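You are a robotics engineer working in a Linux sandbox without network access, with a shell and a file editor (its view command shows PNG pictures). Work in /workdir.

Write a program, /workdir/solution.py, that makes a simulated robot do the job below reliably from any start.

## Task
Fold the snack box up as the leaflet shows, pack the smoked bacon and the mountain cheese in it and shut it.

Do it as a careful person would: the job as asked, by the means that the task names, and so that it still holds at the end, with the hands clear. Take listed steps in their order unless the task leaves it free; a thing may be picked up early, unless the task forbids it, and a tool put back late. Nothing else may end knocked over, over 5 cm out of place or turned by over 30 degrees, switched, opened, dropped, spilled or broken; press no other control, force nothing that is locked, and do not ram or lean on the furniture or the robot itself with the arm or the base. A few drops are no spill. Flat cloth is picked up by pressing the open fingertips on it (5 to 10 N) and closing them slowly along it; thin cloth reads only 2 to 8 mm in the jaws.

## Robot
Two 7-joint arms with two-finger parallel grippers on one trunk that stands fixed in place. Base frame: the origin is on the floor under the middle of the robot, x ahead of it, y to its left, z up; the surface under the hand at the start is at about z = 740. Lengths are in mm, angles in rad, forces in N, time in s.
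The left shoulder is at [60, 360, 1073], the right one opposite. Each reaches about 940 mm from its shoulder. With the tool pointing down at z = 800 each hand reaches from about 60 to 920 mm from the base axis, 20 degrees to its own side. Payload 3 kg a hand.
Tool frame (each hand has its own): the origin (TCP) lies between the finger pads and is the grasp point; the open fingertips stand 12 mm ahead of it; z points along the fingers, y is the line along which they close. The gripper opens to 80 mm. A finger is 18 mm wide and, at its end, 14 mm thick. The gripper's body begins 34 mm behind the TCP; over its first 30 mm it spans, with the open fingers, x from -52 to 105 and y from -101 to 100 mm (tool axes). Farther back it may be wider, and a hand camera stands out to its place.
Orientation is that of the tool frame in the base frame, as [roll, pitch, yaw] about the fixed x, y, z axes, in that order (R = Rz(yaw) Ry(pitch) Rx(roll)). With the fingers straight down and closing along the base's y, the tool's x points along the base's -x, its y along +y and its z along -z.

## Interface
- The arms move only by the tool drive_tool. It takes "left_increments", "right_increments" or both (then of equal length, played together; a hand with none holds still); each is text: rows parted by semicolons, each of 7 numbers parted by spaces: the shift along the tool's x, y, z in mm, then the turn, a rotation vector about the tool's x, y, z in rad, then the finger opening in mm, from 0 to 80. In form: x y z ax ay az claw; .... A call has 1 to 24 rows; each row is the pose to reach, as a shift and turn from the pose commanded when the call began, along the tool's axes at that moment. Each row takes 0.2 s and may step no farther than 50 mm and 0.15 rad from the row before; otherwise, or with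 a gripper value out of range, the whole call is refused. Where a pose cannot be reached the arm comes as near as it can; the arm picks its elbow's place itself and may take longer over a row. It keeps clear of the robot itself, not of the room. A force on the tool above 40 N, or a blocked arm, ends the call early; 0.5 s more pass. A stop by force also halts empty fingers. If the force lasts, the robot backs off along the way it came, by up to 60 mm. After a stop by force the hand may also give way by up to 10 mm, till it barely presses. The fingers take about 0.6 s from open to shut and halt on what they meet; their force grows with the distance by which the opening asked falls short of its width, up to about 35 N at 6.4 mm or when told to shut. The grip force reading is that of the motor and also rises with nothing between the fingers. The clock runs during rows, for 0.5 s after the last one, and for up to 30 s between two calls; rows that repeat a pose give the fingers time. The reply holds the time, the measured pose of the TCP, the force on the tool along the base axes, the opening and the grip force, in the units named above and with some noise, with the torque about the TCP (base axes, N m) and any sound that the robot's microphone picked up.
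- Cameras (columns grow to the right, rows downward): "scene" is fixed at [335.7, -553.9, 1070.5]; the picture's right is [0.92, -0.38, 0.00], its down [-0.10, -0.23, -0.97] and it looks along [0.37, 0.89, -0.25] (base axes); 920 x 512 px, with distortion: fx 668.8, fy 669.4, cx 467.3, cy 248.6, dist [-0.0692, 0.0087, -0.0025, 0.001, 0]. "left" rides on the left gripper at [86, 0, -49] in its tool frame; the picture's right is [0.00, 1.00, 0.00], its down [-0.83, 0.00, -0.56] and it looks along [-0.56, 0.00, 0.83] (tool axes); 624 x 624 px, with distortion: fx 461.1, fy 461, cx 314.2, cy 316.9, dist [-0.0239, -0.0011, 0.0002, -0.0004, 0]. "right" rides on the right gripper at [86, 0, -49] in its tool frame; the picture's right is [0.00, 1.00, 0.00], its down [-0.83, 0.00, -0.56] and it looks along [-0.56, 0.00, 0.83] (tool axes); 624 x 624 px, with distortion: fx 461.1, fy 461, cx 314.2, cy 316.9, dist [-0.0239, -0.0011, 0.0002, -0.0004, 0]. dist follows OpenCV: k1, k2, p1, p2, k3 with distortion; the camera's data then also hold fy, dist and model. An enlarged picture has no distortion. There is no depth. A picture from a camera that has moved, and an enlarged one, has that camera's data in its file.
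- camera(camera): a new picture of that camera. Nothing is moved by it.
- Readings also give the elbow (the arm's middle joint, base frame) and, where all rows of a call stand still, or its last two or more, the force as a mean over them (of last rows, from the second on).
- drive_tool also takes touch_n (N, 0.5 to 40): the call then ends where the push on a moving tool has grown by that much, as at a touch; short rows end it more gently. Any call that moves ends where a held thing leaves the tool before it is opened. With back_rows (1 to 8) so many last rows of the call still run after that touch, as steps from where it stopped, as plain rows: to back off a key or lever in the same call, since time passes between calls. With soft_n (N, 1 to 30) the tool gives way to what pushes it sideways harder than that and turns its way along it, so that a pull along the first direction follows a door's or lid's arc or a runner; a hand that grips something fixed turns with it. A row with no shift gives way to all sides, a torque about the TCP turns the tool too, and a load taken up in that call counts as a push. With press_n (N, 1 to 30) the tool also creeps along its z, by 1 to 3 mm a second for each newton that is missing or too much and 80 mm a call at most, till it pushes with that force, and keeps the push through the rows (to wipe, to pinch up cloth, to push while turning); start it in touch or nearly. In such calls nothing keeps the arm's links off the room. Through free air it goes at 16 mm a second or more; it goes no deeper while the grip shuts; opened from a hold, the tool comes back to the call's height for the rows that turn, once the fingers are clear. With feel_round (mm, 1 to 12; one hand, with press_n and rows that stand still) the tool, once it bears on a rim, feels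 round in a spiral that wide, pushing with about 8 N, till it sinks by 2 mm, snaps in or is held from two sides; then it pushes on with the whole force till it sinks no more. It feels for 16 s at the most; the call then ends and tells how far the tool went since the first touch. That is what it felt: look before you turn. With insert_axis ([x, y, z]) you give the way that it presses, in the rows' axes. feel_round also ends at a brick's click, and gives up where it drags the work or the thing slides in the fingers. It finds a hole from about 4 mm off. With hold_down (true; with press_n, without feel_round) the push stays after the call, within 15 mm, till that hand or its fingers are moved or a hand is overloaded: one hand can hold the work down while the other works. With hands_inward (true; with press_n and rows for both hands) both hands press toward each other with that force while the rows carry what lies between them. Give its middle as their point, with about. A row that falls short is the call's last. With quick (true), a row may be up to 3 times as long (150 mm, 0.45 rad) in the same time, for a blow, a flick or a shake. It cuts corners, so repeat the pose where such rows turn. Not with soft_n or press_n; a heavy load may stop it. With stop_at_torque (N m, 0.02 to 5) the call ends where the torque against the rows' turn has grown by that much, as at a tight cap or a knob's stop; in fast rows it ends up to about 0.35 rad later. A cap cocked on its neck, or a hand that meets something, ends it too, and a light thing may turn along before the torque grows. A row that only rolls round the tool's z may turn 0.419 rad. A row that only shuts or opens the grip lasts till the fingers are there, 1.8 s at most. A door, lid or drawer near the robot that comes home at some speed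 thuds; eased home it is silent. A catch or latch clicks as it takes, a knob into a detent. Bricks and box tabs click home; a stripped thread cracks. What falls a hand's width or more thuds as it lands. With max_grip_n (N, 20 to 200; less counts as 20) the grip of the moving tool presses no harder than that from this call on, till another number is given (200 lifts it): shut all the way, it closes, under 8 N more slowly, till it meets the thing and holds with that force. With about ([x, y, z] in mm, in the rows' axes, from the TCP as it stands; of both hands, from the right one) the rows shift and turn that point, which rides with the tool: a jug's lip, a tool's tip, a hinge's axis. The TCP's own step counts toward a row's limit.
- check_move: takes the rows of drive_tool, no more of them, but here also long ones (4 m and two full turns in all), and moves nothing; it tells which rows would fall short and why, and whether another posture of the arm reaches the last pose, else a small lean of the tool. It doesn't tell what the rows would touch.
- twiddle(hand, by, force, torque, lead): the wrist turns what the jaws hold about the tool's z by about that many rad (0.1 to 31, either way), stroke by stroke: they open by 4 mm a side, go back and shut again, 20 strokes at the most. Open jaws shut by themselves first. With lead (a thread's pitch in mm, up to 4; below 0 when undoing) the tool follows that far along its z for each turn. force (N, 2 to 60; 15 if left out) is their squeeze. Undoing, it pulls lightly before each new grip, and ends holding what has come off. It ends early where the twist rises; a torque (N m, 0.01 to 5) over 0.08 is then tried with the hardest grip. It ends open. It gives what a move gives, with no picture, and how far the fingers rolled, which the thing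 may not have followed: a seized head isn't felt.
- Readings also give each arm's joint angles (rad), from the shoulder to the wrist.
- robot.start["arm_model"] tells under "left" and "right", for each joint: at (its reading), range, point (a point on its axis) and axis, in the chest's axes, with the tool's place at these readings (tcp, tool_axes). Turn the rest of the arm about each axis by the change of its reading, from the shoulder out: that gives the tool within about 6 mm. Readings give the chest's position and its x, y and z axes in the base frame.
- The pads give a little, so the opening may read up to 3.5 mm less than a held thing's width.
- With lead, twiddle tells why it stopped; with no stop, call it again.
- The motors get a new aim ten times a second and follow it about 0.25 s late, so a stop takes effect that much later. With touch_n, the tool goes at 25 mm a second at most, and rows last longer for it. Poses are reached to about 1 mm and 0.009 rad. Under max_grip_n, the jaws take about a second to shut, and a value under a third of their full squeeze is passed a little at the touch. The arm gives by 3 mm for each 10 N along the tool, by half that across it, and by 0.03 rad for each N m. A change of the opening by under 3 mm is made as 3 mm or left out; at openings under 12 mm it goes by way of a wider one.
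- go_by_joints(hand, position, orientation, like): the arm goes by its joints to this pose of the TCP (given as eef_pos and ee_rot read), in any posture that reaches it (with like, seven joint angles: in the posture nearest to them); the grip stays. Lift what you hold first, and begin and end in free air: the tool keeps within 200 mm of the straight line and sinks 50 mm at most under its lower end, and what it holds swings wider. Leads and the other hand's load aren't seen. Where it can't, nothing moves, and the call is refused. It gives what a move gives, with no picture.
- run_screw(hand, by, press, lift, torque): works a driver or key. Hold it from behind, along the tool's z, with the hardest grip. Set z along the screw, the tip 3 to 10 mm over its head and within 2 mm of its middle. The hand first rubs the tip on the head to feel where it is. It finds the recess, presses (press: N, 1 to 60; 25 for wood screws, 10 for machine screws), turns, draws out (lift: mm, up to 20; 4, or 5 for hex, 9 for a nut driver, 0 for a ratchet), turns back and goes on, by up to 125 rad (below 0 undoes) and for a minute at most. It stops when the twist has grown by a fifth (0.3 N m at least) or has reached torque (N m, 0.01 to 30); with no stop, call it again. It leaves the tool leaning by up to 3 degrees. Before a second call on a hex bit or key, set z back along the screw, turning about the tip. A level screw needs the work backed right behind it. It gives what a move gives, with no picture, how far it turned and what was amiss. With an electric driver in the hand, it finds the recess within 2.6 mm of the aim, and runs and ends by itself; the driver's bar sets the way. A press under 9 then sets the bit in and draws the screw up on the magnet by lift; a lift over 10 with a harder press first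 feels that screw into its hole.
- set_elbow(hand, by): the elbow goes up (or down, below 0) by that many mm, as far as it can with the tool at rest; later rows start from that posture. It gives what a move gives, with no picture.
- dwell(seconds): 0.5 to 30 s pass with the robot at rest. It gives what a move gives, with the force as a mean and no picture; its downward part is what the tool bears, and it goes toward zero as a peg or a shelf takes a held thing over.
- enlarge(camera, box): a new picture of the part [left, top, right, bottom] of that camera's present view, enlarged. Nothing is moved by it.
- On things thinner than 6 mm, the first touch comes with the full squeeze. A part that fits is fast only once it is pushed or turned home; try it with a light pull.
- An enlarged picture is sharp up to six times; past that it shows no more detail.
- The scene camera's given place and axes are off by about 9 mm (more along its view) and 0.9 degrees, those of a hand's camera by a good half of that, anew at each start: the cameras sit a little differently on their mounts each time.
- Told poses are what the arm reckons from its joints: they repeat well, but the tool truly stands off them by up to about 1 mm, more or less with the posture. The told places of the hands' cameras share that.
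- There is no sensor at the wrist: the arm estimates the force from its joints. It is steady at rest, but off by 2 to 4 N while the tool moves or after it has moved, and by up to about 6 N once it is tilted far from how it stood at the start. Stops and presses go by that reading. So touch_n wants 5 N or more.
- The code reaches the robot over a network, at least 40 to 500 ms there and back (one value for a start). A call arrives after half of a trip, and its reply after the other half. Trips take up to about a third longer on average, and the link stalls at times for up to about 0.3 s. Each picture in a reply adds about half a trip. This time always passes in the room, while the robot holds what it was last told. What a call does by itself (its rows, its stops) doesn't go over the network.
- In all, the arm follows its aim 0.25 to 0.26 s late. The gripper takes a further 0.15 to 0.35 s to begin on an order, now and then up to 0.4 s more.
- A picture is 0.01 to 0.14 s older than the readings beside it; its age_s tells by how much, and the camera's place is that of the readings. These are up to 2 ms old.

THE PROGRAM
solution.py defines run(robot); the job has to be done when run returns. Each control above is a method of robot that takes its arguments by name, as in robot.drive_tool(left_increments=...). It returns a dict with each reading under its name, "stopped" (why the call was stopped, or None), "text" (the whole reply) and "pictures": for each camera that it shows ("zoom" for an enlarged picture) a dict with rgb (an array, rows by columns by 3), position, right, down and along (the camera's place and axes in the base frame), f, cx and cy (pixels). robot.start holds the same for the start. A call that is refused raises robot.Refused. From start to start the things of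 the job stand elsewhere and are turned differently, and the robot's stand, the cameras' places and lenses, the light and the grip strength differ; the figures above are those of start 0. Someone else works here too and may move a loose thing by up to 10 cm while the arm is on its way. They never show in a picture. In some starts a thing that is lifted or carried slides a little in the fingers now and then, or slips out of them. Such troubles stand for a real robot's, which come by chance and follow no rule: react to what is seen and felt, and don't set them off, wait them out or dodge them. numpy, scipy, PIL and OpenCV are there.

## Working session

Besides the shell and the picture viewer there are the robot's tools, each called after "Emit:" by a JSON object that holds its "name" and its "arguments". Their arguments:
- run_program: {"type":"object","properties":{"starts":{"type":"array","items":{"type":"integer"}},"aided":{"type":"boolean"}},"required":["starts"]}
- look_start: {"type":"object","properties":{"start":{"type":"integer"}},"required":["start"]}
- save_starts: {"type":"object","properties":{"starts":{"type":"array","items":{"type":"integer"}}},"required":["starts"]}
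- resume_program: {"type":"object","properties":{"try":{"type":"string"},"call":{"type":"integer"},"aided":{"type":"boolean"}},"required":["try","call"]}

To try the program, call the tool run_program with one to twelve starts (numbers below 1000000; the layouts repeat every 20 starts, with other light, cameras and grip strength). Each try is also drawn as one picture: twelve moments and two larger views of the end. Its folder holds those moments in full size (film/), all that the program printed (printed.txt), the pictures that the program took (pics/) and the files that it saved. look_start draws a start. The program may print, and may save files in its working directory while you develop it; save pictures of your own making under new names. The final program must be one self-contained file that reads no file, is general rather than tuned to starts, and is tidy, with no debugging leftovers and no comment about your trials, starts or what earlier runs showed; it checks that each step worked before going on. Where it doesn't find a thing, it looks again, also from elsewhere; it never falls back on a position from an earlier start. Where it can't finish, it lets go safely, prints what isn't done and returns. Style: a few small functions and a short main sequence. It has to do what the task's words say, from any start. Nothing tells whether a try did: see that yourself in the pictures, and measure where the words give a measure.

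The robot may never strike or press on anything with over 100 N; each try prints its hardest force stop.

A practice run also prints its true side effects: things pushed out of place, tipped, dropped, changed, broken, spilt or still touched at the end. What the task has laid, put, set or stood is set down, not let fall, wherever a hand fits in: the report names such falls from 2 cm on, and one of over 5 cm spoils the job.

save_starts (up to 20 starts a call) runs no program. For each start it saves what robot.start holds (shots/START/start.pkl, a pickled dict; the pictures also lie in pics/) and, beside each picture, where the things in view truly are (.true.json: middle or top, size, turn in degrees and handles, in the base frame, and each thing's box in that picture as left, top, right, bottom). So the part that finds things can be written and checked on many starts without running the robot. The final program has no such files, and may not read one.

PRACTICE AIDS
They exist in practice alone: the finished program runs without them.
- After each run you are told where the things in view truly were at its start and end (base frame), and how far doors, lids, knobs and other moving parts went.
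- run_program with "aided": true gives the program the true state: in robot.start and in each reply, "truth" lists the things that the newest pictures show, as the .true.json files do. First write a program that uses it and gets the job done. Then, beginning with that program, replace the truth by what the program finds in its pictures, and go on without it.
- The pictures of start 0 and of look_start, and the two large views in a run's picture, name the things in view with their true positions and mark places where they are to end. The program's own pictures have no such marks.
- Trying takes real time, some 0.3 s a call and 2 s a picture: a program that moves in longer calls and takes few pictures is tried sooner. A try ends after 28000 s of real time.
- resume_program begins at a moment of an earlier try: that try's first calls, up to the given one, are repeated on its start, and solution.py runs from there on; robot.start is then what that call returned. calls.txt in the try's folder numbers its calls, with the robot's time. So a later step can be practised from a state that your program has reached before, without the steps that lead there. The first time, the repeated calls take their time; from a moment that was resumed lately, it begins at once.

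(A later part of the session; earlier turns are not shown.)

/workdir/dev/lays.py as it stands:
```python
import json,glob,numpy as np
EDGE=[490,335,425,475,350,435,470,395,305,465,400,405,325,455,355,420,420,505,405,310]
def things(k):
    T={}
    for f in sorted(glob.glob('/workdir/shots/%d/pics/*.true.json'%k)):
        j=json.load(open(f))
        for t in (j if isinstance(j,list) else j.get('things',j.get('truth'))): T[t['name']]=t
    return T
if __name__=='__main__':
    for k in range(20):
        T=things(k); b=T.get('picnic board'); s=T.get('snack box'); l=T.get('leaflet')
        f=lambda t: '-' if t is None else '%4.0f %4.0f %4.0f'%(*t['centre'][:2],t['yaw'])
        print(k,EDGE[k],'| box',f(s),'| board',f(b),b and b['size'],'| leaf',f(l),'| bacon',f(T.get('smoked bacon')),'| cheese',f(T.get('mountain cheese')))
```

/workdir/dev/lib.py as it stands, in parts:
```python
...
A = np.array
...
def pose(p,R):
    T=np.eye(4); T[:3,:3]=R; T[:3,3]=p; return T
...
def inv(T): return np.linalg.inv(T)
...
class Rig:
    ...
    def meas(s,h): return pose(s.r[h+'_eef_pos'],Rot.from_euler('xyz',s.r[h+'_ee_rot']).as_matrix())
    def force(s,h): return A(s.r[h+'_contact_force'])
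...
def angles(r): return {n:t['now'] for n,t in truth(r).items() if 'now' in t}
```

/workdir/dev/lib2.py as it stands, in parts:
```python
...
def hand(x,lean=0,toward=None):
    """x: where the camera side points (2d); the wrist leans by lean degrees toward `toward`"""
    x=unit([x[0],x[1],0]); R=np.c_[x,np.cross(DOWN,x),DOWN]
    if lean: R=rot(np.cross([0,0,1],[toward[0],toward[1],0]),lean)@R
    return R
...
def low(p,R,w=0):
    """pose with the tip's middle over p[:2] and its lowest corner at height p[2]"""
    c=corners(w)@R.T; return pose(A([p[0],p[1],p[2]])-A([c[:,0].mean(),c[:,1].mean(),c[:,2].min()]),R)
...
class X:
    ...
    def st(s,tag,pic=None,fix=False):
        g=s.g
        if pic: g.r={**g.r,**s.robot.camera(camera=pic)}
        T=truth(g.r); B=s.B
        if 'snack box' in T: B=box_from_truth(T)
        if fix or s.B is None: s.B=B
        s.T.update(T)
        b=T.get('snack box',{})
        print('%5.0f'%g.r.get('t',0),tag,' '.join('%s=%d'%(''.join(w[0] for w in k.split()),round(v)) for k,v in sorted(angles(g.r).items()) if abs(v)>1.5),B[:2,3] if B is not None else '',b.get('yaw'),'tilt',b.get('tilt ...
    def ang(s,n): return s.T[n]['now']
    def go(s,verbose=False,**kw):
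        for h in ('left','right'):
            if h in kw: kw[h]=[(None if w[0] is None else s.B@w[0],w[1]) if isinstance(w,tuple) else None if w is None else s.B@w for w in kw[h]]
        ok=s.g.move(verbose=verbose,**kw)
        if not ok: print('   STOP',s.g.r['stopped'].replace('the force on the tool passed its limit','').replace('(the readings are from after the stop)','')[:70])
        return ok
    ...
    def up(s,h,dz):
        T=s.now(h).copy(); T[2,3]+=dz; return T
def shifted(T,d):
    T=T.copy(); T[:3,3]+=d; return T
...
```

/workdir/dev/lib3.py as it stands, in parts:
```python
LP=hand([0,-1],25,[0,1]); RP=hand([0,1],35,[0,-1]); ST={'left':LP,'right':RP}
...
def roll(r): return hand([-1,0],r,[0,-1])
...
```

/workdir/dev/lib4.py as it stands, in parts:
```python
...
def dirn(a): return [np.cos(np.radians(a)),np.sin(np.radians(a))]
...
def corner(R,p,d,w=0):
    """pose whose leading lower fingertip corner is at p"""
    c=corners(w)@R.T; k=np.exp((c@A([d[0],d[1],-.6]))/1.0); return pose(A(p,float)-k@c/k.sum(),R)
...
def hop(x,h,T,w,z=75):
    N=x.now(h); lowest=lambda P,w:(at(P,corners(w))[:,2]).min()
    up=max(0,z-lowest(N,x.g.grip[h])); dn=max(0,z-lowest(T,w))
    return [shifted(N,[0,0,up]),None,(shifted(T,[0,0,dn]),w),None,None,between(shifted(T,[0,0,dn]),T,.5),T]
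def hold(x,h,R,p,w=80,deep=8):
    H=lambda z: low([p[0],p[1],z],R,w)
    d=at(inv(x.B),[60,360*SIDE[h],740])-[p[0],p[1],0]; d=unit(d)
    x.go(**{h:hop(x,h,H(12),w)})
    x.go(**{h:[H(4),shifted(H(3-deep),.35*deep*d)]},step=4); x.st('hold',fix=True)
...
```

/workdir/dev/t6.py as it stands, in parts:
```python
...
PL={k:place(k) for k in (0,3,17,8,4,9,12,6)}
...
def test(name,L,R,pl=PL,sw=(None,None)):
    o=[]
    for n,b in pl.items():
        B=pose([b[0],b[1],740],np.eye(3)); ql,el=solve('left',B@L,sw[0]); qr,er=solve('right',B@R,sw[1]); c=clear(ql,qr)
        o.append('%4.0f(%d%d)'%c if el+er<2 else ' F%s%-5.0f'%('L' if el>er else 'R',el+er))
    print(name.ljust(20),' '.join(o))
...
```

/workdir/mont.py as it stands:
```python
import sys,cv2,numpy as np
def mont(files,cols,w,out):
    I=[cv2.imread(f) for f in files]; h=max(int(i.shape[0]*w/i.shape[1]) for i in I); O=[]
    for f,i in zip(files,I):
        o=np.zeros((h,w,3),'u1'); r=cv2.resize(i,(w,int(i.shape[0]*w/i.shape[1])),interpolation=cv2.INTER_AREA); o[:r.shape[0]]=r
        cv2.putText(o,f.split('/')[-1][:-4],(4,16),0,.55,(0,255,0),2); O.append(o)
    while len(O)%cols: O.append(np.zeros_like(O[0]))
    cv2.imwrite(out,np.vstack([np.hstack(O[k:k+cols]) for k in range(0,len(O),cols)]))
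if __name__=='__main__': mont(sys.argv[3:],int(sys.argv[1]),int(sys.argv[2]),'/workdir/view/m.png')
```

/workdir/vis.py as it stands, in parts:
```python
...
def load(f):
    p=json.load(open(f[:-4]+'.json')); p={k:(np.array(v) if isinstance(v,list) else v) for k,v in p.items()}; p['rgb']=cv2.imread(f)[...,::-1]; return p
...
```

Emit:
{"name": "resume_program", "arguments": {"try": "036_start6", "call": 75, "aided": true}}

```text
start 6: the program ran to its end; ended at 225 s after 4 calls; force stops 0; side effects: snack box is still touched; snack box lid is still touched; picture: runs/038_start6/film.png
truly, at the start (base frame, mm): snack box middle [680.0, 127.0, 741.0], turned 0.0 degrees; smoked bacon middle [702.0, -226.0, 757.0], turned -87.0 degrees; snack box inside top [680.0, 129.0, 743.0], turned 0.0 degrees; mountain cheese middle [610.0, -231.0, 757.0], turned -87.0 degrees; snack box left back ear middle [564.0, 247.0, 741.0], turned to 0.0 degrees (shut 90.0, open 0.0); snack box left side middle [565.0, 127.0, 741.0], turned to 0.0 degrees (shut 90.0, open 0.0); snack box back wall middle [680.0, 248.0, 741.0], turned to -0.0 degrees (shut 90.0, open 0.0); snack box left lid wing middle [573.0, 366.0, 741.0], turned to 0.0 degrees (shut 90.0, open 0.0); picnic board middle [656.0, -228.0, 744.0], turned -87.0 degrees; snack box lid middle [679.0, 364.0, 741.0], turned to 0.0 degrees (shut 90.0, open 0.0); snack box left front ear middle [566.0, 4.0, 741.0], turned to -0.0 degrees (shut 90.0, open 0.0); snack box inner wall middle [682.0, -48.0, 741.0], turned to 0.0 degrees (shut 90.0, open 0.0); snack box right back ear middle [795.0, 248.0, 741.0], turned to 0.0 degrees (shut 90.0, open 0.0); snack box front wall middle [681.0,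 7.0, 741.0], turned to -0.0 degrees (shut 90.0, open 0.0); snack box wall top middle [681.0, -21.0, 741.0], turned to -0.0 degrees (shut 90.0, open 0.0); snack box right side middle [796.0, 128.0, 741.0], turned to 0.0 degrees (shut 90.0, open 0.0)
truly, at the end (base frame, mm): snack box middle [585.0, 113.0, 741.0], turned 2.0 degrees; smoked bacon middle [702.0, -226.0, 757.0], turned -87.0 degrees; mountain cheese middle [610.0, -231.0, 757.0], turned -87.0 degrees; snack box back wall middle [580.0, 233.0, 741.0], turned to -0.0 degrees (shut 90.0, open 0.0); snack box inner wall middle [589.0, 11.0, 792.0], turned to 63.4 degrees (shut 90.0, open 0.0); snack box wall top middle [590.0, -13.0, 783.0], turned to 49.9 degrees (shut 90.0, open 0.0); snack box front wall middle [589.0, 1.0, 760.0], turned to 51.6 degrees (shut 90.0, open 0.0); snack box right back ear middle [648.0, 209.0, 768.0], turned to 89.1 degrees (shut 90.0, open 0.0); snack box left back ear middle [515.0, 204.0, 767.0], turned to 89.6 degrees (shut 90.0, open 0.0); snack box left front ear middle [525.0, 14.0, 767.0], turned to 84.7 degrees (shut 90.0, open 0.0); snack box lid middle [576.0, 349.0, 741.0], turned to 0.0 degrees (shut 90.0, open 0.0); snack box left lid wing middle [470.0, 348.0, 742.0], turned to 0.0 degrees (shut 90.0, open 0.0); snack box right side middle [679.0, 116.0, 766.0], turned to 84.4 degrees (shut 90.0, open 0.0); snack box left side middle [492.0, 109.0, 766.0], turned to 86.7 degrees (shut 90.0, open 0.0); snack box lid flap middle [572.0, 460.0, 742.0], turned to 0.0 degrees (shut 90.0, open 0.0); picnic board middle [656.0, -228.0, 744.0], turned -87.0 degrees
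truly, parts that move: snack box left back ear turns from 90 (shut) to 0 (open) degrees: 0 at the start, 0 to 89.6 on the way, 89.6 at the end; snack box left side turns from 90 (shut) to 0 (open) degrees: 0 at the start, 0 to 88.4 on the way, 86.7 at the end; snack box back wall turns from 90 (shut) to 0 (open) degrees: -0 at the start, -0 to -0 on the way, -0 at the end; snack box left lid wing turns from 90 (shut) to 0 (open) degrees: 0 at the start, 0 to 0 on the way, 0 at the end; snack box lid turns from 90 (shut) to 0 (open) degrees: 0 at the start, 0 to 0 on the way, 0 at the end; snack box left front ear turns from 90 (shut) to 0 (open) degrees: -0 at the start, -0 to 84.7 on the way, 84.7 at the end; snack box inner wall turns from 90 (shut) to 0 (open) degrees: 0 at the start, 0 to 108.7 on the way, 63.4 at the end; snack box right back ear turns from 90 (shut) to 0 (open) degrees: 0 at the start, 0 to 89.1 on the way, 89.1 at the end
  219 start fw=90 iw=109 lbe=90 ls=88 rbe=89 rs=88 wt=70 [584.8 112.6] 2.0 tilt 0 [ 1.  -0.7 13.7] [-0.3  1.4  0.7]
  223 look fw=90 iw=108 lbe=90 ls=88 rbe=89 rs=88 wt=70 [584.8 112.6] 2.0 tilt 0 [ 0.6 -0.9 14.1] [1.2 0.9 1.7]
back wall [-0.1 96.4  1. ] [ -0.2 120.5   1. ] None -0.0 ['moves', 'axis', 'shut_open']
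wall top [  0.4 -96.7  50. ] [ -0.4 -93.7  51. ] None 69.6 ['moves', 'axis', 'shut_open']
inner wall [ -0.3 -90.7  52. ] [ -0.3 -89.7  28. ] None 108.5 ['handles', 'moves', 'axis', 'shut_open']
front wall [  0.4 -96.7   2. ] [  0.4 -96.7  26. ] None 89.8 ['moves', 'axis', 'shut_open']
right back ear [92.8 92.8 26. ] [65.9 93.9 26. ] None 89.1 ['handles', 'moves', 'axis', 'shut_open']
left back ear [-92.3  93.   26. ] [-65.2  94.   26. ] None 89.6 ['handles', 'moves', 'axis', 'shut_open']
lid [ -0.2 144.5   1. ] [  0.3 236.5   1. ] None 0.0 ['moves', 'axis', 'shut_open']
left side [-91.9  -0.1   1. ] [-91.9  -0.1  26. ] None 88.4 ['moves', 'axis', 'shut_open']
right side [91.2 -0.2  1. ] [92.2 -0.2 26. ] None 88.3 ['moves', 'axis', 'shut_open']
left lid wing [-86.7 236.9   1. ] [-105.6  239.6    2. ] None 0.0 ['handles', 'moves', 'axis', 'shut_open']
lid flap [ -0.2 327.6   1. ] [  0.6 347.6   2. ] None 0.0 ['handles', 'moves', 'axis', 'shut_open']
```

```bash
cd /workdir; ls runs/038_start6/pics; python mont.py 3 620 $(ls runs/038_start6/pics/*.png | tail -3)
```

```text
112_right.json
112_right.png
113_zoom.json
113_zoom.png
114_zoom.json
114_zoom.png
```

View /workdir/view/m.png

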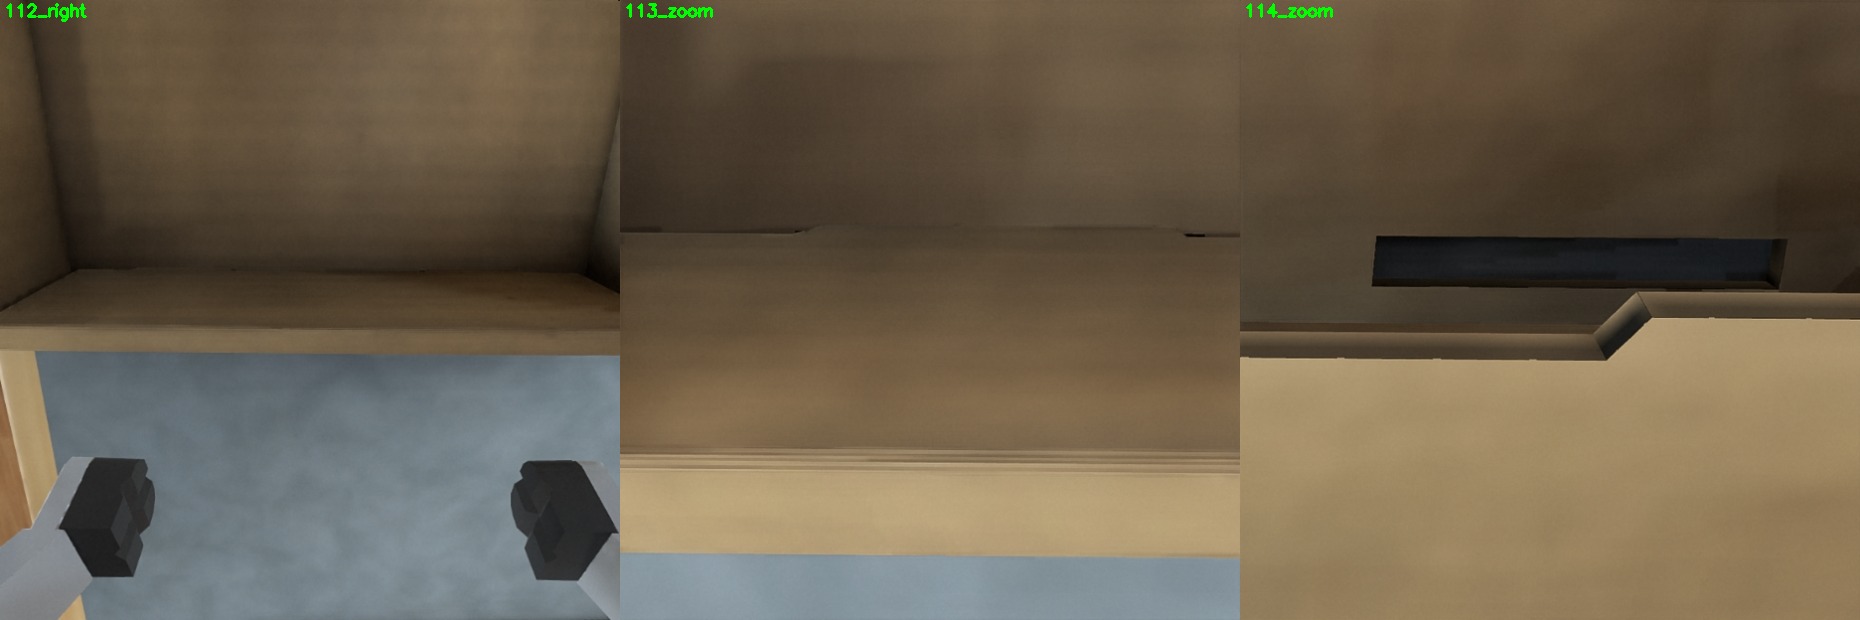

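```bash
cd /workdir; tail -9 runs/036_start6/calls.txt | cut -c1-60; cat > dev/e10.py <<'E'
def run(robot):
    x=X(robot)
    def rep(t):
        a=angles(x.g.r); print(t,[a.get(k) for k in ('front wall','wall top','inner wall')],'w',x.g.r['right_grip_width'],x.g.r['right_grip_force'],x.g.force('right'),(inv(x.B)@x.g.meas('right'))[:3,3])
    rep('start'); x.g.grip['right']=0
    x.go(right=[None,None,None],max_grip_n=20); rep('20')
    for k in range(6):
        x.go(right=[shifted(x.up('right',-3),[-.8,-.6,0]),None],step=2); rep('down')
    x.go(right=[(None,30),None,None,x.up('right',70)],step=10); rep('off')
    x.go(left=[x.up('left',60)]); x.g.r=robot.dwell(seconds=5); x.st('look','right')
E
cat dev/lib.py dev/lib2.py dev/lib3.py dev/lib4.py dev/e10.py > solution.py
```

```text
68 204.9 s drive_tool
69 206.2 s drive_tool
70 208.1 s drive_tool
71 210.3 s drive_tool
72 212.0 s drive_tool
73 213.7 s drive_tool
74 215.6 s drive_tool
75 219.2 s drive_tool
76 219.6 s camera
```

Emit:
{"name": "resume_program", "arguments": {"try": "036_start6", "call": 72, "aided": true}}

```text
start 6: the program ran to its end; ended at 234 s after 11 calls; force stops 0; side effects: none; picture: runs/039_start6/film.png
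truly, at the start (base frame, mm): snack box middle [680.0, 127.0, 741.0], turned 0.0 degrees; smoked bacon middle [702.0, -226.0, 757.0], turned -87.0 degrees; snack box inside top [680.0, 129.0, 743.0], turned 0.0 degrees; mountain cheese middle [610.0, -231.0, 757.0], turned -87.0 degrees; snack box left back ear middle [564.0, 247.0, 741.0], turned to 0.0 degrees (shut 90.0, open 0.0); snack box left side middle [565.0, 127.0, 741.0], turned to 0.0 degrees (shut 90.0, open 0.0); snack box back wall middle [680.0, 248.0, 741.0], turned to -0.0 degrees (shut 90.0, open 0.0); snack box left lid wing middle [573.0, 366.0, 741.0], turned to 0.0 degrees (shut 90.0, open 0.0); picnic board middle [656.0, -228.0, 744.0], turned -87.0 degrees; snack box lid middle [679.0, 364.0, 741.0], turned to 0.0 degrees (shut 90.0, open 0.0); snack box left front ear middle [566.0, 4.0, 741.0], turned to -0.0 degrees (shut 90.0, open 0.0); snack box inner wall middle [682.0, -48.0, 741.0], turned to 0.0 degrees (shut 90.0, open 0.0); snack box right back ear middle [795.0, 248.0, 741.0], turned to 0.0 degrees (shut 90.0, open 0.0); snack box front wall middle [681.0, 7.0, 741.0], turned to -0.0 degrees (shut 90.0, open 0.0); snack box wall top middle [681.0, -21.0, 741.0], turned to -0.0 degrees (shut 90.0, open 0.0); snack box right side middle [796.0, 128.0, 741.0], turned to 0.0 degrees (shut 90.0, open 0.0)
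truly, at the end (base frame, mm): snack box middle [584.0, 113.0, 742.0], turned 2.0 degrees; smoked bacon middle [702.0, -226.0, 757.0], turned -87.0 degrees; snack box inside top [584.0, 114.0, 743.0], turned 2.0 degrees; mountain cheese middle [610.0, -231.0, 757.0], turned -87.0 degrees; snack box wall top middle [588.0, 19.0, 790.0], turned to 80.0 degrees (shut 90.0, open 0.0); snack box inner wall middle [588.0, 23.0, 767.0], turned to 99.0 degrees (shut 90.0, open 0.0); snack box front wall middle [588.0, 16.0, 766.0], turned to 89.5 degrees (shut 90.0, open 0.0); snack box back wall middle [580.0, 233.0, 741.0], turned to -0.0 degrees (shut 90.0, open 0.0); snack box left front ear middle [525.0, 17.0, 766.0], turned to 89.6 degrees (shut 90.0, open 0.0); snack box right back ear middle [646.0, 209.0, 766.0], turned to 89.1 degrees (shut 90.0, open 0.0); snack box left back ear middle [516.0, 204.0, 766.0], turned to 89.6 degrees (shut 90.0, open 0.0); snack box lid middle [576.0, 349.0, 741.0], turned to 0.0 degrees (shut 90.0, open 0.0); snack box left side middle [492.0, 109.0, 766.0], turned to 88.7 degrees (shut 90.0, open 0.0); snack box right side middle [676.0, 116.0, 766.0], turned to 88.7 degrees (shut 90.0, open 0.0); snack box left lid wing middle [470.0, 348.0, 742.0], turned to 0.0 degrees (shut 90.0, open 0.0); snack box lid flap middle [571.0, 460.0, 742.0], turned to 0.0 degrees (shut 90.0, open 0.0)
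truly, parts that move: snack box left back ear turns from 90 (shut) to 0 (open) degrees: 0 at the start, 0 to 89.6 on the way, 89.6 at the end; snack box left side turns from 90 (shut) to 0 (open) degrees: 0 at the start, 0 to 89.7 on the way, 88.7 at the end; snack box back wall turns from 90 (shut) to 0 (open) degrees: -0 at the start, -0 to 0.1 on the way, -0 at the end; snack box left lid wing turns from 90 (shut) to 0 (open) degrees: 0 at the start, 0 to 0 on the way, 0 at the end; snack box lid turns from 90 (shut) to 0 (open) degrees: 0 at the start, 0 to 0 on the way, 0 at the end; snack box left front ear turns from 90 (shut) to 0 (open) degrees: -0 at the start, -0 to 89.6 on the way, 89.6 at the end; snack box inner wall turns from 90 (shut) to 0 (open) degrees: 0 at the start, 0 to 108.4 on the way, 99 at the end; snack box right back ear turns from 90 (shut) to 0 (open) degrees: 0 at the start, 0 to 89.1 on the way, 89.1 at the end
  212 start fw=90 iw=108 lbe=90 ls=88 rbe=89 rs=88 wt=72 [584.6 112.6] 2.0 tilt 0 [ 0.7 -1.2 14. ] [-0.7 -3.2  2.7]
start [89.9, 71.8, 108.4] w 9.2 26.2 [-0.7 -3.2  2.7] [ -0.7 -93.8  23.9]
20 [89.9, 71.8, 108.3] w 9.4 21.9 [-1.  -3.3  2.7] [ -0.6 -93.7  23.9]
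down [89.9, 71.8, 108.3] w 9.4 22.1 [ 0.4 -3.9  8.4] [ -0.5 -93.7  23.9]
down [89.9, 71.8, 108.3] w 9.4 22.4 [ 0.1 -3.5 14. ] [ -0.5 -93.7  23.9]
down [89.9, 72.0, 108.2] w 9.4 21.7 [-0.2 -3.2 19.1] [ -0.5 -93.7  23.8]
down [89.9, 72.8, 107.4] w 9.4 22.0 [ 1.1 -3.3 24.1] [ -0.5 -93.7  23.7]
down [89.8, 75.3, 105.0] w 9.4 22.3 [ 1.7 -2.2 27.1] [ -0.5 -93.7  23.4]
  !! ['heard: click, click']
down [89.6, 80.5, 99.9] w 9.4 23.1 [ 0.9 -2.4 31.5] [ -0.6 -93.5  22.4]
off [89.5, 80.0, 99.0] w 30.4 0.0 [1.7 0.  0.2] [ -5.3 -96.2  76.8]
  234 look fw=90 iw=99 lbe=90 lfe=90 ls=89 rbe=89 rs=89 wt=80 [584.4 112.6] 2.0 tilt 0 [ 2.1 -1.4 -1.7] [1.2 0.1 0.2]
```

```bash
cd /workdir
tail -3 runs/039_start6/calls.txt | cut -c1-50; python - <<'E'
import json,glob
for f in sorted(glob.glob('shots/6/pics/*scene*.true.json')):
    d=json.load(open(f)); d=d if isinstance(d,list) else d.get('things',d)
    for t in d: print({k:v for k,v in t.items() if k!='box'})
E
cd dev; python - <<'E'
from lays import *
for k in (0,6,8,9): print(k,EDGE[k],[(n,t.get('centre',t.get('top'))) for n,t in things(k).items() if 'snack box ' not in n])
E
```

```text
81 227.7 s drive_tool
82 233.6 s dwell
83 234.0 s camera
{'name': 'snack box', 'centre': [680.0, 127.0, 741.0], 'size': [183.0, 193.0, 3.0], 'yaw': 0.0, 'tilt': 0, 'foot_top_z': [740.0, 743.0]}
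{'name': 'smoked bacon', 'centre': [702.0, -226.0, 757.0], 'size': [115.0, 50.0, 19.0], 'yaw': -87.0, 'tilt': 0, 'foot_top_z': [748.0, 767.0]}
{'name': 'snack box inside', 'top': [680.0, 129.0, 743.0], 'size': [156.0, 156.0], 'yaw': 0.0}
{'name': 'mountain cheese', 'centre': [610.0, -231.0, 757.0], 'size': [105.0, 52.0, 19.0], 'yaw': -87.0, 'tilt': 0, 'foot_top_z': [748.0, 767.0]}
{'name': 'snack box left back ear', 'centre': [564.0, 247.0, 741.0], 'handles': [[574.0, 267.0, 741.0]], 'moves': 'turns', 'axis': [1.0, 0.01, 0.0], 'pivot': [564.0, 220.0, 741.0], 'now': 0.0, 'shut_open': [90.0, 0.0]}
{'name': 'snack box left side', 'centre': [565.0, 127.0, 741.0], 'moves': 'turns', 'axis': [-0.01, 1.0, 0.0], 'pivot': [589.0, 127.0, 741.0], 'now': 0.0, 'shut_open': [90.0, 0.0]}
{'name': 'snack box back wall', 'centre': [680.0, 248.0, 741.0], 'moves': 'turns', 'axis': [1.0, 0.01, 0.0], 'pivot': [680.0, 224.0, 741.0], 'now': -0.0, 'shut_open': [90.0, 0.0]}
{'name': 'snack box left lid wing', 'centre': [573.0, 366.0, 741.0], 'handles': [[560.0, 377.0, 741.0]], 'moves': 'turns', 'axis': [-0.01, 1.0, 0.0], 'pivot': [592.0, 363.0, 741.0], 'now': 0.0, 'shut_open': [90.0, 0.0]}
{'name': 'picnic board', 'centre': [656.0, -228.0, 744.0], 'size': [150.0, 190.0, 8.0], 'yaw': -87.0, 'tilt': 0, 'foot_top_z': [740.0, 748.0]}
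{'name': 'snack box lid', 'centre': [679.0, 364.0, 741.0], 'moves': 'turns', 'axis': [1.0, 0.01, 0.0], 'pivot': [679.0, 272.0, 741.0], 'now': 0.0, 'shut_open': [90.0, 0.0]}
{'name': 'snack box left front ear', 'centre': [566.0, 4.0, 741.0], 'handles': [[576.0, -19.0, 741.0]], 'moves': 'turns', 'axis': [-1.0, -0.01, 0.0], 'pivot': [565.0, 33.0, 741.0], 'now': -0.0, 'shut_open': [90.0, 0.0]}
{'name': 'snack box inner wall', 'centre': [682.0, -48.0, 741.0], 'handles': [[682.0, -63.0, 741.0]], 'moves': 'turns', 'axis': [-1.0, -0.01, 0.0], 'pivot': [681.0, -24.0, 741.0], 'now': 0.0, 'shut_open': [90.0, 0.0]}
{'name': 'snack box right back ear', 'centre': [795.0, 248.0, 741.0], 'handles': [[791.0, 269.0, 741.0]], 'moves': 'turns', 'axis': [1.0, 0.01, 0.0], 'pivot': [796.0, 221.0, 741.0], 'now': 0.0, 'shut_open': [90.0, 0.0]}
{'name': 'snack box front wall', 'centre': [681.0, 7.0, 741.0], 'moves': 'turns', 'axis': [-1.0, -0.01, 0.0], 'pivot': [681.0, 31.0, 741.0], 'now': -0.0, 'shut_open': [90.0, 0.0]}
{'name': 'snack box wall top', 'centre': [681.0, -21.0, 741.0], 'moves': 'turns', 'axis': [-1.0, -0.01, 0.0], 'pivot': [681.0, -17.0, 741.0], 'now': -0.0, 'shut_open': [90.0, 0.0]}
{'name': 'snack box right side', 'centre': [796.0, 128.0, 741.0], 'moves': 'turns', 'axis': [0.01, -1.0, 0.0], 'pivot': [772.0, 128.0, 741.0], 'now': 0.0, 'shut_open': [90.0, 0.0]}
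0 490 [('snack box', [634.0, 247.0, 741.0]), ('smoked bacon', [712.0, -77.0, 757.0]), ('mountain cheese', [620.0, -70.0, 757.0]), ('picnic board', [666.0, -73.0, 744.0])]
6 470 [('snack box', [680.0, 127.0, 741.0]), ('smoked bacon', [702.0, -226.0, 757.0]), ('mountain cheese', [610.0, -231.0, 757.0]), ('picnic board', [656.0, -228.0, 744.0])]
8 305 [('snack box', [484.0, 273.0, 741.0]), ('smoked bacon', [544.0, -63.0, 757.0]), ('mountain cheese', [454.0, -42.0, 757.0]), ('picnic board', [499.0, -52.0, 744.0]), ('leaflet', [784.0, 251.0, 873.0])]
9 465 [('snack box', [728.0, 54.0, 741.0]), ('smoked bacon', [674.0, -275.0, 757.0]), ('mountain cheese', [765.0, -267.0, 757.0]), ('picnic board', [719.0, -271.0, 744.0])]
```

```bash
cd /workdir
cd dev; cat > t9.py <<'E'
from t6 import *
exec(open('/workdir/dev/lib4.py').read())
P2={k:(x,y-125) for k,(x,y) in PL.items()}; print({k:np.round(v).tolist() for k,v in P2.items()})
t=lambda n,L,R,**k: test(n,L,R,pl=P2,**k)
for u in (0,20):
    H=low([u,203,0],RP,50)
    for nm,R in (('LN130',hand([0,-1],32,dirn(135))),('LN110',hand([0,-1],30,dirn(115)))):
        t('%s u%d 0'%(nm,u),corner(R,[-126,285,-7],[1,0]),H); t('%s u%d top'%(nm,u),corner(R,[-62,285,16],[1,0]),H)
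for u in (0,-20):
    H=low([u,203,0],RP,50)
    t('far0 %d'%u,corner(LP,[130,275,0],[-1,0]),H); t('far top',corner(LP,[62,275,16],[-1,0]),H)
    for uu in (0,50):
      t('flap0',corner(hand([0,-1]),[uu,362,0],[0,-1]),H); t('flap top',corner(LP,[uu,300,12],[0,-1]),H)
S=corner(RP,[0,-98,35],[0,1],80)
for e,v,z in ((0,330,9),(30,290,105),(60,205,190),(90,98,215),(135,-20,168),(170,-60,80),(180,-50,52)):
    for le in (25,10): t('lid %d le%d'%(e,le),corner(hand([0,-1],le,[0,1]),[0,v,z],[0,-1]),S)
E
python t9.py
```

```text
{0: [595.0, 128.0], 3: [580.0, 115.0], 17: [610.0, 21.0], 8: [410.0, 162.0], 4: [455.0, 139.0], 9: [570.0, -68.0], 12: [430.0, -67.0], 6: [575.0, -28.0]}
LN130 u0 0            FR229     64(77)   64(77)  FR13      64(77)   64(77)  FL24      64(77)
LN130 u0 top          FR229     27(77)   27(77)  FR13      27(77)   27(77)   27(77)   27(77)
LN110 u0 0            FR229     61(77)   61(77)  FR13      61(77)   59(55)   61(77)   61(77)
LN110 u0 top          FR229     29(77)   29(77)  FR13      29(77)   29(77)   29(77)   29(77)
LN130 u20 0           FR224     82(77)   82(77)  FR13      82(77)   82(77)  FL24      82(77)
LN130 u20 top         FR224     38(77)   38(77)  FR13      38(77)   38(77)   38(77)   38(77)
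LN110 u20 0           FR224     77(77)   77(77)  FR13      77(77)   65(55)   77(77)   71(55)
LN110 u20 top         FR225     36(77)   36(77)  FR13      36(77)   36(77)   36(77)   36(77)
far0 0                FR229     45(77)   45(77)  FR13      45(77)   45(77)   45(77)   45(77)
far top               FR229     14(77)   14(77)  FR13      14(77)   14(77)   12(55)   14(77)
flap0                 FR229     15(77)   15(77)  FR13      15(77)   15(77)  FL33      15(77)
flap top              FR229    -26(77)  -26(77)  FR13     -26(77)  -26(77)  -26(77)  -26(77)
flap0                 FR229     33(77)   33(77)  FR13      33(77)   33(77)   33(77)   33(77)
flap top              FR229      7(77)    7(77)  FR13       7(77)    7(77)    7(77)    7(77)
far0 -20               60(77)   60(77)   60(77)  FR12      60(77)   60(77)   60(77)   60(77)
far top                18(77)   18(77)   18(77)  FR12      18(77)   18(77)   18(55)   18(77)
flap0                  18(77)   18(77)   18(77)  FR12      18(77)   18(77)  FL33      18(77)
flap top              -18(77)  -18(77)  -18(77)  FR12     -18(77)  -18(77)  -18(77)  -18(77)
flap0                  37(57)   38(57)   44(57)  FR12      37(57)   45(55)   46(77)   46(77)
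flap top               25(77)   25(77)   25(77)  FR12      25(77)   25(77)   25(77)   25(77)
lid 0 le25            313(77)  313(77)  313(77)  306(26)  313(77)  313(77)  313(77)  313(77)
lid 0 le10            278(57)  278(57)  288(57)  272(57)  272(57)  291(77)  273(57)  290(57)
lid 30 le25           278(77)  278(77)  278(77)  278(77)  278(77)  278(77)  278(77)  278(77)
lid 30 le10           252(77)  252(77)  252(77)  252(77)  252(77)  252(77)  252(77)  252(77)
lid 60 le25           230(77)  229(75)  225(75)  221(75)  219(75)  220(75)  226(75)  221(75)
lid 60 le10           202(77)  202(77)  201(75)  196(75)  195(75)  196(75)  202(77)  196(75)
lid 90 le25           132(75)  127(75)  123(75)  117(75)  115(75)  116(75)  124(75)  117(75)
lid 90 le10           106(75)  101(75)   97(75)   91(75)   89(75)   90(75)  FL18      91(75)
lid 135 le25           19(75)   13(75)    7(75)   -1(75)   -5(75)   -3(75)    9(75)   -1(75)
lid 135 le10            3(75)   -3(75)   -9(75)  -18(75)  -22(75)  FL25     FL70     FL6    
lid 170 le25           -2(55)   -4(55)   -2(77)  -12(55)  -12(55)   -2(77)   -2(77)   -2(77)
lid 170 le10          -26(77)  -26(77)  -26(77)  -26(77)  -26(77)  FL32     FL72     FL13   
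lid 180 le25          -25(77)  -25(77)  -25(77)  -25(77)  -25(77)  -25(77)  -25(77)  -25(77)
lid 180 le10          -30(77)  -30(77)  -30(77)  -30(77)  -30(77)  FL24     FL60     FL4    
```

```bash
cd /workdir; cat > dev/lib5.py <<'E'
LN=hand([0,-1],30,dirn(118))
def bend3(x,h,Rof,hinge,out,depth,top,z0=-1,pre=10,wait=0):
    hinge=A([*hinge,0.]); out=A([*out,0.])
    P=lambda r,z,a=0: corner(Rof(a),hinge+out*r+Z*z,-out)
    def Q(a,lap,pre):
        R=Rof(a); ramp=-(R[:,2]@out)/-R[2,2]
        t=np.radians(a); p=np.interp(a,[25,60],[pre,3]); lap=np.interp(a,[30,80],[lap,11])
        if a<=90: return P(depth*np.cos(t)+1.5*np.sin(t)-p-lap*min(ramp,1/np.tan(t+1e-3)),max(depth*np.sin(t)-lap,min(z0,1)),a)
        return P((depth-10)*np.cos(t)-1.5*np.sin(t),1.5+(depth-12.5)*np.sin(t)+1.5*np.cos(t),a)
    x.go(**{h:hop(x,h,P(depth+4,14),0)})
    x.go(**{h:[P(depth+4,z0),Q(0,-z0,pre)]},step=4); x.st('pushed')
    if z0>-3:
        x.go(**{h:[Q(a,1,pre) for a in np.arange(4,29,4*48/depth)]}); x.st('first')
        x.go(**{h:[P(depth+3,15),P(depth+3,1),P(depth-pre,1)]},step=5); x.st('again')
        z0=1
    x.go(**{h:[Q(a,max(5,-z0),pre) for a in np.arange(4,91,4*48/depth)]}); x.st('lifted')
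    x.go(**{h:[Q(a,12,0) for a in list(np.arange(96,top,6))+[top,top]]}); x.st('top')
    if wait: x.g.r=x.robot.dwell(seconds=wait); x.st('held')
    x.go(**{h:[Q(a,12,0) for a in np.arange(top,top-75,-10)]}); x.st('rest',fix=True)
E
cat > dev/e12.py <<'E'
def run(robot):
    x=X(robot)
    R=roll(0); P=lambda z,w=0: low([0,-93,z],R,w)
    x.go(right=[(P(70),0),None,None,P(58)],step=10)
    x.go(right=[P(52),P(44),None],step=3); x.st('press')
    x.go(right=[P(60),(None,36),None,None,P(30,36)],step=10); x.st('over')
    x.go(right=[(None,0),None,None],max_grip_n=20)
    G=inv(x.B)@pose([572,-26,740],np.eye(3))
    x.go(right=[G@P(30)],step=12); x.st('slid',fix=True)
    x.go(right=[(None,36),None,None,x.up('right',60)],step=15); x.st('slid',fix=True)
    hold(x,'right',RP,(-5,203),w=56,deep=8)
    bend3(x,'left',lambda a:LN,(-87,285),(-1,0),39,156,z0=-7,pre=7,wait=5)
    bend3(x,'left',lambda a:LP,(87,275),(1,0),39,156,wait=5)
    bend3(x,'left',lambda a:hand([0,-1],np.interp(a,[30,90],[0,25]),[0,1]),(50,327.5),(0,1),40,165,wait=5)
    x.go(left=[x.up('left',60)]); x.go(right=[x.up('right',80)]); x.st('creased',fix=True)
E
cat dev/lib.py dev/lib2.py dev/lib3.py dev/lib4.py dev/lib5.py dev/e12.py > solution.py
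```

```text
(no output)
```

Emit:
{"name": "resume_program", "arguments": {"try": "039_start6", "call": 83, "aided": true}}

```text
start 6: the program ran to its end; ended at 341 s after 32 calls; force stops 3, the hardest at 47 N; side effects: none; picture: runs/040_start6/film.png
truly, at the start (base frame, mm): snack box middle [680.0, 127.0, 741.0], turned 0.0 degrees; smoked bacon middle [702.0, -226.0, 757.0], turned -87.0 degrees; snack box inside top [680.0, 129.0, 743.0], turned 0.0 degrees; mountain cheese middle [610.0, -231.0, 757.0], turned -87.0 degrees; snack box left back ear middle [564.0, 247.0, 741.0], turned to 0.0 degrees (shut 90.0, open 0.0); snack box left side middle [565.0, 127.0, 741.0], turned to 0.0 degrees (shut 90.0, open 0.0); snack box back wall middle [680.0, 248.0, 741.0], turned to -0.0 degrees (shut 90.0, open 0.0); snack box left lid wing middle [573.0, 366.0, 741.0], turned to 0.0 degrees (shut 90.0, open 0.0); picnic board middle [656.0, -228.0, 744.0], turned -87.0 degrees; snack box lid middle [679.0, 364.0, 741.0], turned to 0.0 degrees (shut 90.0, open 0.0); snack box left front ear middle [566.0, 4.0, 741.0], turned to -0.0 degrees (shut 90.0, open 0.0); snack box inner wall middle [682.0, -48.0, 741.0], turned to 0.0 degrees (shut 90.0, open 0.0); snack box right back ear middle [795.0, 248.0, 741.0], turned to 0.0 degrees (shut 90.0, open 0.0); snack box front wall middle [681.0, 7.0, 741.0], turned to -0.0 degrees (shut 90.0, open 0.0); snack box wall top middle [681.0, -21.0, 741.0], turned to -0.0 degrees (shut 90.0, open 0.0); snack box right side middle [796.0, 128.0, 741.0], turned to 0.0 degrees (shut 90.0, open 0.0)
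truly, at the end (base frame, mm): snack box middle [581.0, -48.0, 742.0], turned -1.0 degrees; smoked bacon middle [702.0, -226.0, 757.0], turned -87.0 degrees; snack box inside top [581.0, -46.0, 743.0], turned -1.0 degrees; mountain cheese middle [610.0, -231.0, 757.0], turned -87.0 degrees; snack box lid flap middle [589.0, 299.0, 742.0], turned to 0.0 degrees (shut 90.0, open 0.0); snack box lid middle [587.0, 188.0, 741.0], turned to 0.0 degrees (shut 90.0, open 0.0); snack box right lid wing middle [693.0, 189.0, 742.0], turned to 0.0 degrees (shut 90.0, open 0.0); snack box left lid wing middle [481.0, 194.0, 742.0], turned to 0.0 degrees (shut 90.0, open 0.0); snack box back wall middle [584.0, 73.0, 741.0], turned to -0.0 degrees (shut 90.0, open 0.0); snack box left back ear middle [518.0, 47.0, 766.0], turned to 89.5 degrees (shut 90.0, open 0.0); snack box right back ear middle [648.0, 44.0, 766.0], turned to 88.9 degrees (shut 90.0, open 0.0); snack box left side middle [489.0, -46.0, 766.0], turned to 88.8 degrees (shut 90.0, open 0.0); snack box right side middle [673.0, -50.0, 766.0], turned to 88.8 degrees (shut 90.0, open 0.0); snack box wall top middle [579.0, -141.0, 790.0], turned to 79.6 degrees (shut 90.0, open 0.0); snack box inner wall middle [579.0, -138.0, 767.0], turned to 99.4 degrees (shut 90.0, open 0.0); snack box front wall middle [579.0, -145.0, 766.0], turned to 89.5 degrees (shut 90.0, open 0.0)
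truly, parts that move: snack box left back ear turns from 90 (shut) to 0 (open) degrees: 0 at the start, 0 to 89.6 on the way, 89.5 at the end; snack box left side turns from 90 (shut) to 0 (open) degrees: 0 at the start, 0 to 88.8 on the way, 88.8 at the end; snack box back wall turns from 90 (shut) to 0 (open) degrees: -0 at the start, -0.1 to -0 on the way, -0 at the end; snack box left lid wing turns from 90 (shut) to 0 (open) degrees: 0 at the start, 0 to 0 on the way, 0 at the end; snack box lid turns from 90 (shut) to 0 (open) degrees: 0 at the start, 0 to 0.1 on the way, 0 at the end; snack box left front ear turns from 90 (shut) to 0 (open) degrees: -0 at the start, -0 to 90.8 on the way, 89.6 at the end; snack box inner wall turns from 90 (shut) to 0 (open) degrees: 0 at the start, 0 to 108.4 on the way, 99.4 at the end; snack box right back ear turns from 90 (shut) to 0 (open) degrees: 0 at the start, 0 to 89.1 on the way, 88.9 at the end
 -1.2] [-0.9  1.3  0.5]
  266 pushed fw=90 iw=99 lbe=90 lfe=90 ls=89 rbe=89 rs=89 wt=80 [573.1 -25. ] 0.0 tilt 0 [-0.8 -1.3 -0.8] [0.1 2.5 3.5]
  271 lifted fw=90 iw=99 lbe=90 lfe=90 ls=89 rbe=89 rs=89 wt=80 [575.6 -25.2] -1.0 tilt 0 [ 0.  -1.1 -0.9] [0.2 2.6 3.6]
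   STOP stopped in row 11 (left hand):  at 47 N ; the commanded pose is now th
  274 top fw=90 iw=99 lbe=90 lfe=90 ls=89 rbe=89 rs=89 wt=80 [583.7 -25.4] -2.0 tilt 0 [ 0.4 -0.9  5.6] [-0.2  1.7  3. ]
  280 held fw=90 iw=99 lbe=90 lfe=90 ls=89 rbe=89 rs=89 wt=80 [583.7 -25.4] -2.0 tilt 0 [-0.5 -0.1  6.3] [-0.6  1.8  3.2]
  283 rest fw=90 iw=99 lbe=90 lfe=90 ls=89 rbe=89 rs=89 wt=80 [587.  -32.2] -3.0 tilt 0 [ 1.  -1.1 -0.5] [-0.7  2.6  1.9]
  289 pushed fw=90 iw=99 lbe=90 ls=89 rbe=89 rs=89 wt=80 [583.8 -34.5] -1.0 tilt 0 [ 4.9 -1.   3.6] [-1.4  1.9  2.9]
  291 first fw=90 iw=99 lbe=90 ls=89 rbe=89 rs=89 wt=80 [583.4 -35.4] -1.0 tilt 0 [ 0.8 -0.3 -3.4] [-1.4  1.9  3. ]
  294 again fw=90 iw=99 lbe=90 ls=89 rbe=89 rs=89 wt=80 [583.4 -35.4] -1.0 tilt 0 [ 2.9 -1.7  0.5] [-1.6  2.   3.1]
  298 lifted fw=90 iw=99 lbe=90 ls=89 rbe=89 rs=89 wt=80 [583.4 -35.4] -1.0 tilt 0 [ 2.  -0.2 -1. ] [-0.8  1.7  3.5]
  302 top fw=90 iw=99 lbe=90 ls=89 rbe=89 rs=89 wt=80 [583.4 -35.4] -1.0 tilt 0 [ 2.3 -0.7  0.9] [-0.8  1.7  3.6]
  308 held fw=90 iw=99 lbe=90 ls=89 rbe=89 rs=89 wt=80 [583.4 -35.4] -1.0 tilt 0 [ 2.2 -0.6  0.9] [-0.9  1.7  3.6]
  310 rest fw=90 iw=99 lbe=90 ls=89 rbe=89 rs=89 wt=80 [583.4 -35.4] -1.0 tilt 0 [-0.6 -0.8 -0.6] [-0.8  1.5  3.6]
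  316 pushed fw=90 iw=99 lbe=90 lfe=90 ls=89 rbe=89 rs=89 wt=80 [582.1 -42.4] -1.0 tilt 0 [0.2 7.4 5.4] [-0.5  1.   1.9]
  318 first fw=90 iw=99 lbe=90 lfe=90 ls=89 rbe=89 rs=89 wt=80 [581.2 -46.4] -1.0 tilt 0 [ 0.4 -1.6 -2.1] [-0.6  1.1  1.9]
  321 again fw=90 iw=99 lbe=90 lfe=90 ls=89 rbe=89 rs=89 wt=80 [581.2 -46.4] -1.0 tilt 0 [-0.7  2.1  2.3] [-0.6  1.   2. ]
  326 lifted fw=90 iw=99 lbe=90 lfe=90 ls=89 rbe=89 rs=89 wt=80 [581.2 -47.2] -1.0 tilt 0 [ 1.1  0.3 -0.3] [-1.   1.1  1.8]
  330 top fw=90 iw=99 lbe=90 lfe=90 ls=89 rbe=89 rs=89 wt=80 [581.4 -48. ] -1.0 tilt 0 [-3.5  1.  11.2] [-0.9  1.1  1.9]
  336 held fw=90 iw=99 lbe=90 lfe=90 ls=89 rbe=89 rs=89 wt=80 [581.4 -48. ] -1.0 tilt 0 [-3.3  0.9 11.1] [-0.9  1.   1.9]
  338 rest fw=90 iw=99 lbe=90 lfe=90 ls=89 rbe=89 rs=89 wt=80 [581.4 -47.8] -1.0 tilt 0 [ 1.4 -1.4 -1.4] [-0.9  1.1  1.7]
  341 creased fw=90 iw=99 lbe=90 lfe=90 ls=89 rbe=89 rs=89 wt=80 [581.4 -47.8] -1.0 tilt 0 [ 0.5 -0.8 -1. ] [-1.1  0.6  1.4]
```

```bash
cd /workdir; cut -c1-170 runs/040_start6/printed.txt | head -16
```

```text
  234 start fw=90 iw=99 lbe=90 lfe=90 ls=89 rbe=89 rs=89 wt=80 [584.4 112.6] 2.0 tilt 0 [ 2.2 -1.5 -1.7] [1.2 0.1 0.2]
  238 press fw=90 iw=99 lbe=90 lfe=91 ls=89 rbe=89 rs=89 wt=80 [584.5 112.9] 2.0 tilt 0 [ 2.1 -1.8 -1.6] [-4.3 -2.5 17.2]
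  241 over fw=90 iw=99 lbe=90 lfe=90 ls=89 rbe=89 rs=89 wt=80 [584.5 113.1] 2.0 tilt 0 [ 1.8 -1.6 -1.4] [-0.3  0.8  2.9]
  248 slid fw=90 iw=100 lfe=90 ls=89 rbe=89 rs=89 wt=80 [573.1 -25.3] 0.0 tilt 0 [ 1.6 -1.9 -1.7] [-0.4  2.3  3.7]
  250 slid fw=90 iw=99 lfe=90 ls=89 rbe=89 rs=89 wt=80 [573.1 -25. ] 0.0 tilt 0 [ 1.5 -1.7 -1.7] [-0.2  1.   0.3]
   STOP stopped in row 18 (right hand):  at 44 N ; the commanded pose is now t
   STOP stopped in row 14 (right hand):  at 44 N  (hand on the other arm); the
  259 hold fw=90 iw=99 lbe=90 lfe=90 ls=89 rbe=89 rs=89 wt=80 [573.1 -25. ] 0.0 tilt 0 [ 1.   1.  -1.2] [-0.9  1.3  0.5]
  266 pushed fw=90 iw=99 lbe=90 lfe=90 ls=89 rbe=89 rs=89 wt=80 [573.1 -25. ] 0.0 tilt 0 [-0.8 -1.3 -0.8] [0.1 2.5 3.5]
  271 lifted fw=90 iw=99 lbe=90 lfe=90 ls=89 rbe=89 rs=89 wt=80 [575.6 -25.2] -1.0 tilt 0 [ 0.  -1.1 -0.9] [0.2 2.6 3.6]
   STOP stopped in row 11 (left hand):  at 47 N ; the commanded pose is now th
  274 top fw=90 iw=99 lbe=90 lfe=90 ls=89 rbe=89 rs=89 wt=80 [583.7 -25.4] -2.0 tilt 0 [ 0.4 -0.9  5.6] [-0.2  1.7  3. ]
  280 held fw=90 iw=99 lbe=90 lfe=90 ls=89 rbe=89 rs=89 wt=80 [583.7 -25.4] -2.0 tilt 0 [-0.5 -0.1  6.3] [-0.6  1.8  3.2]
  283 rest fw=90 iw=99 lbe=90 lfe=90 ls=89 rbe=89 rs=89 wt=80 [587.  -32.2] -3.0 tilt 0 [ 1.  -1.1 -0.5] [-0.7  2.6  1.9]
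  289 pushed fw=90 iw=99 lbe=90 ls=89 rbe=89 rs=89 wt=80 [583.8 -34.5] -1.0 tilt 0 [ 4.9 -1.   3.6] [-1.4  1.9  2.9]
  291 first fw=90 iw=99 lbe=90 ls=89 rbe=89 rs=89 wt=80 [583.4 -35.4] -1.0 tilt 0 [ 0.8 -0.3 -3.4] [-1.4  1.9  3. ]
```

```bash
cd /workdir; cat > dev/e12.py <<'E'
def run(robot):
    x=X(robot)
    R=roll(0); P=lambda z,w=0: low([0,-93,z],R,w)
    x.go(right=[(P(70),0),None,None,P(58)],left=[x.up('left',30),low([-40,300,120],LP)],step=20)
    x.go(right=[P(52),shifted(P(38),[-4,-3,0]),None],step=3); x.st('press'); print(angles(x.g.r))
    x.go(right=[P(60),(None,36),None,None,P(30,36)],step=10); x.st('over')
    x.go(right=[(None,0),None,None],max_grip_n=20)
    G=inv(x.B)@pose([572,-26,740],np.eye(3))
    x.go(right=[G@P(30)],step=12); x.st('slid',fix=True)
    x.go(right=[(None,36),None,None,x.up('right',60)],step=15); x.st('slid',fix=True)
    hold(x,'right',RP,(-5,203),w=56,deep=8)
    bend3(x,'left',lambda a:LN,(-87,285),(-1,0),39,156,z0=-7,pre=7,wait=5)
    x.go(left=[x.up('left',40),shifted(x.up('left',40),[0,50,0]),low([130,330,80],LP)])
    bend3(x,'left',lambda a:LP,(87,275),(1,0),39,156,wait=5)
    bend3(x,'left',lambda a:hand([0,-1],np.interp(a,[30,90],[0,25]),[0,1]),(50,327.5),(0,1),40,165,wait=5)
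    x.go(left=[x.up('left',60)]); x.go(right=[x.up('right',80)]); x.st('creased',fix=True)
E
sed -i "s/for k,v in sorted(angles(g.r).items()) if abs(v)>1.5)/for k,v in sorted(angles(g.r).items()) if abs(v)>1.5 and not (QUIET and ('ear' in k or 'side' in k or k in ('front wall','wall top','inner wall'))))/" dev/lib2.py; echo 'QUIET=False' >> dev/lib.py; sed -i '1i QUIET=True' dev/e12.py
cat dev/lib.py dev/lib2.py dev/lib3.py dev/lib4.py dev/lib5.py dev/e12.py > solution.py
```

```text
(no output)
```

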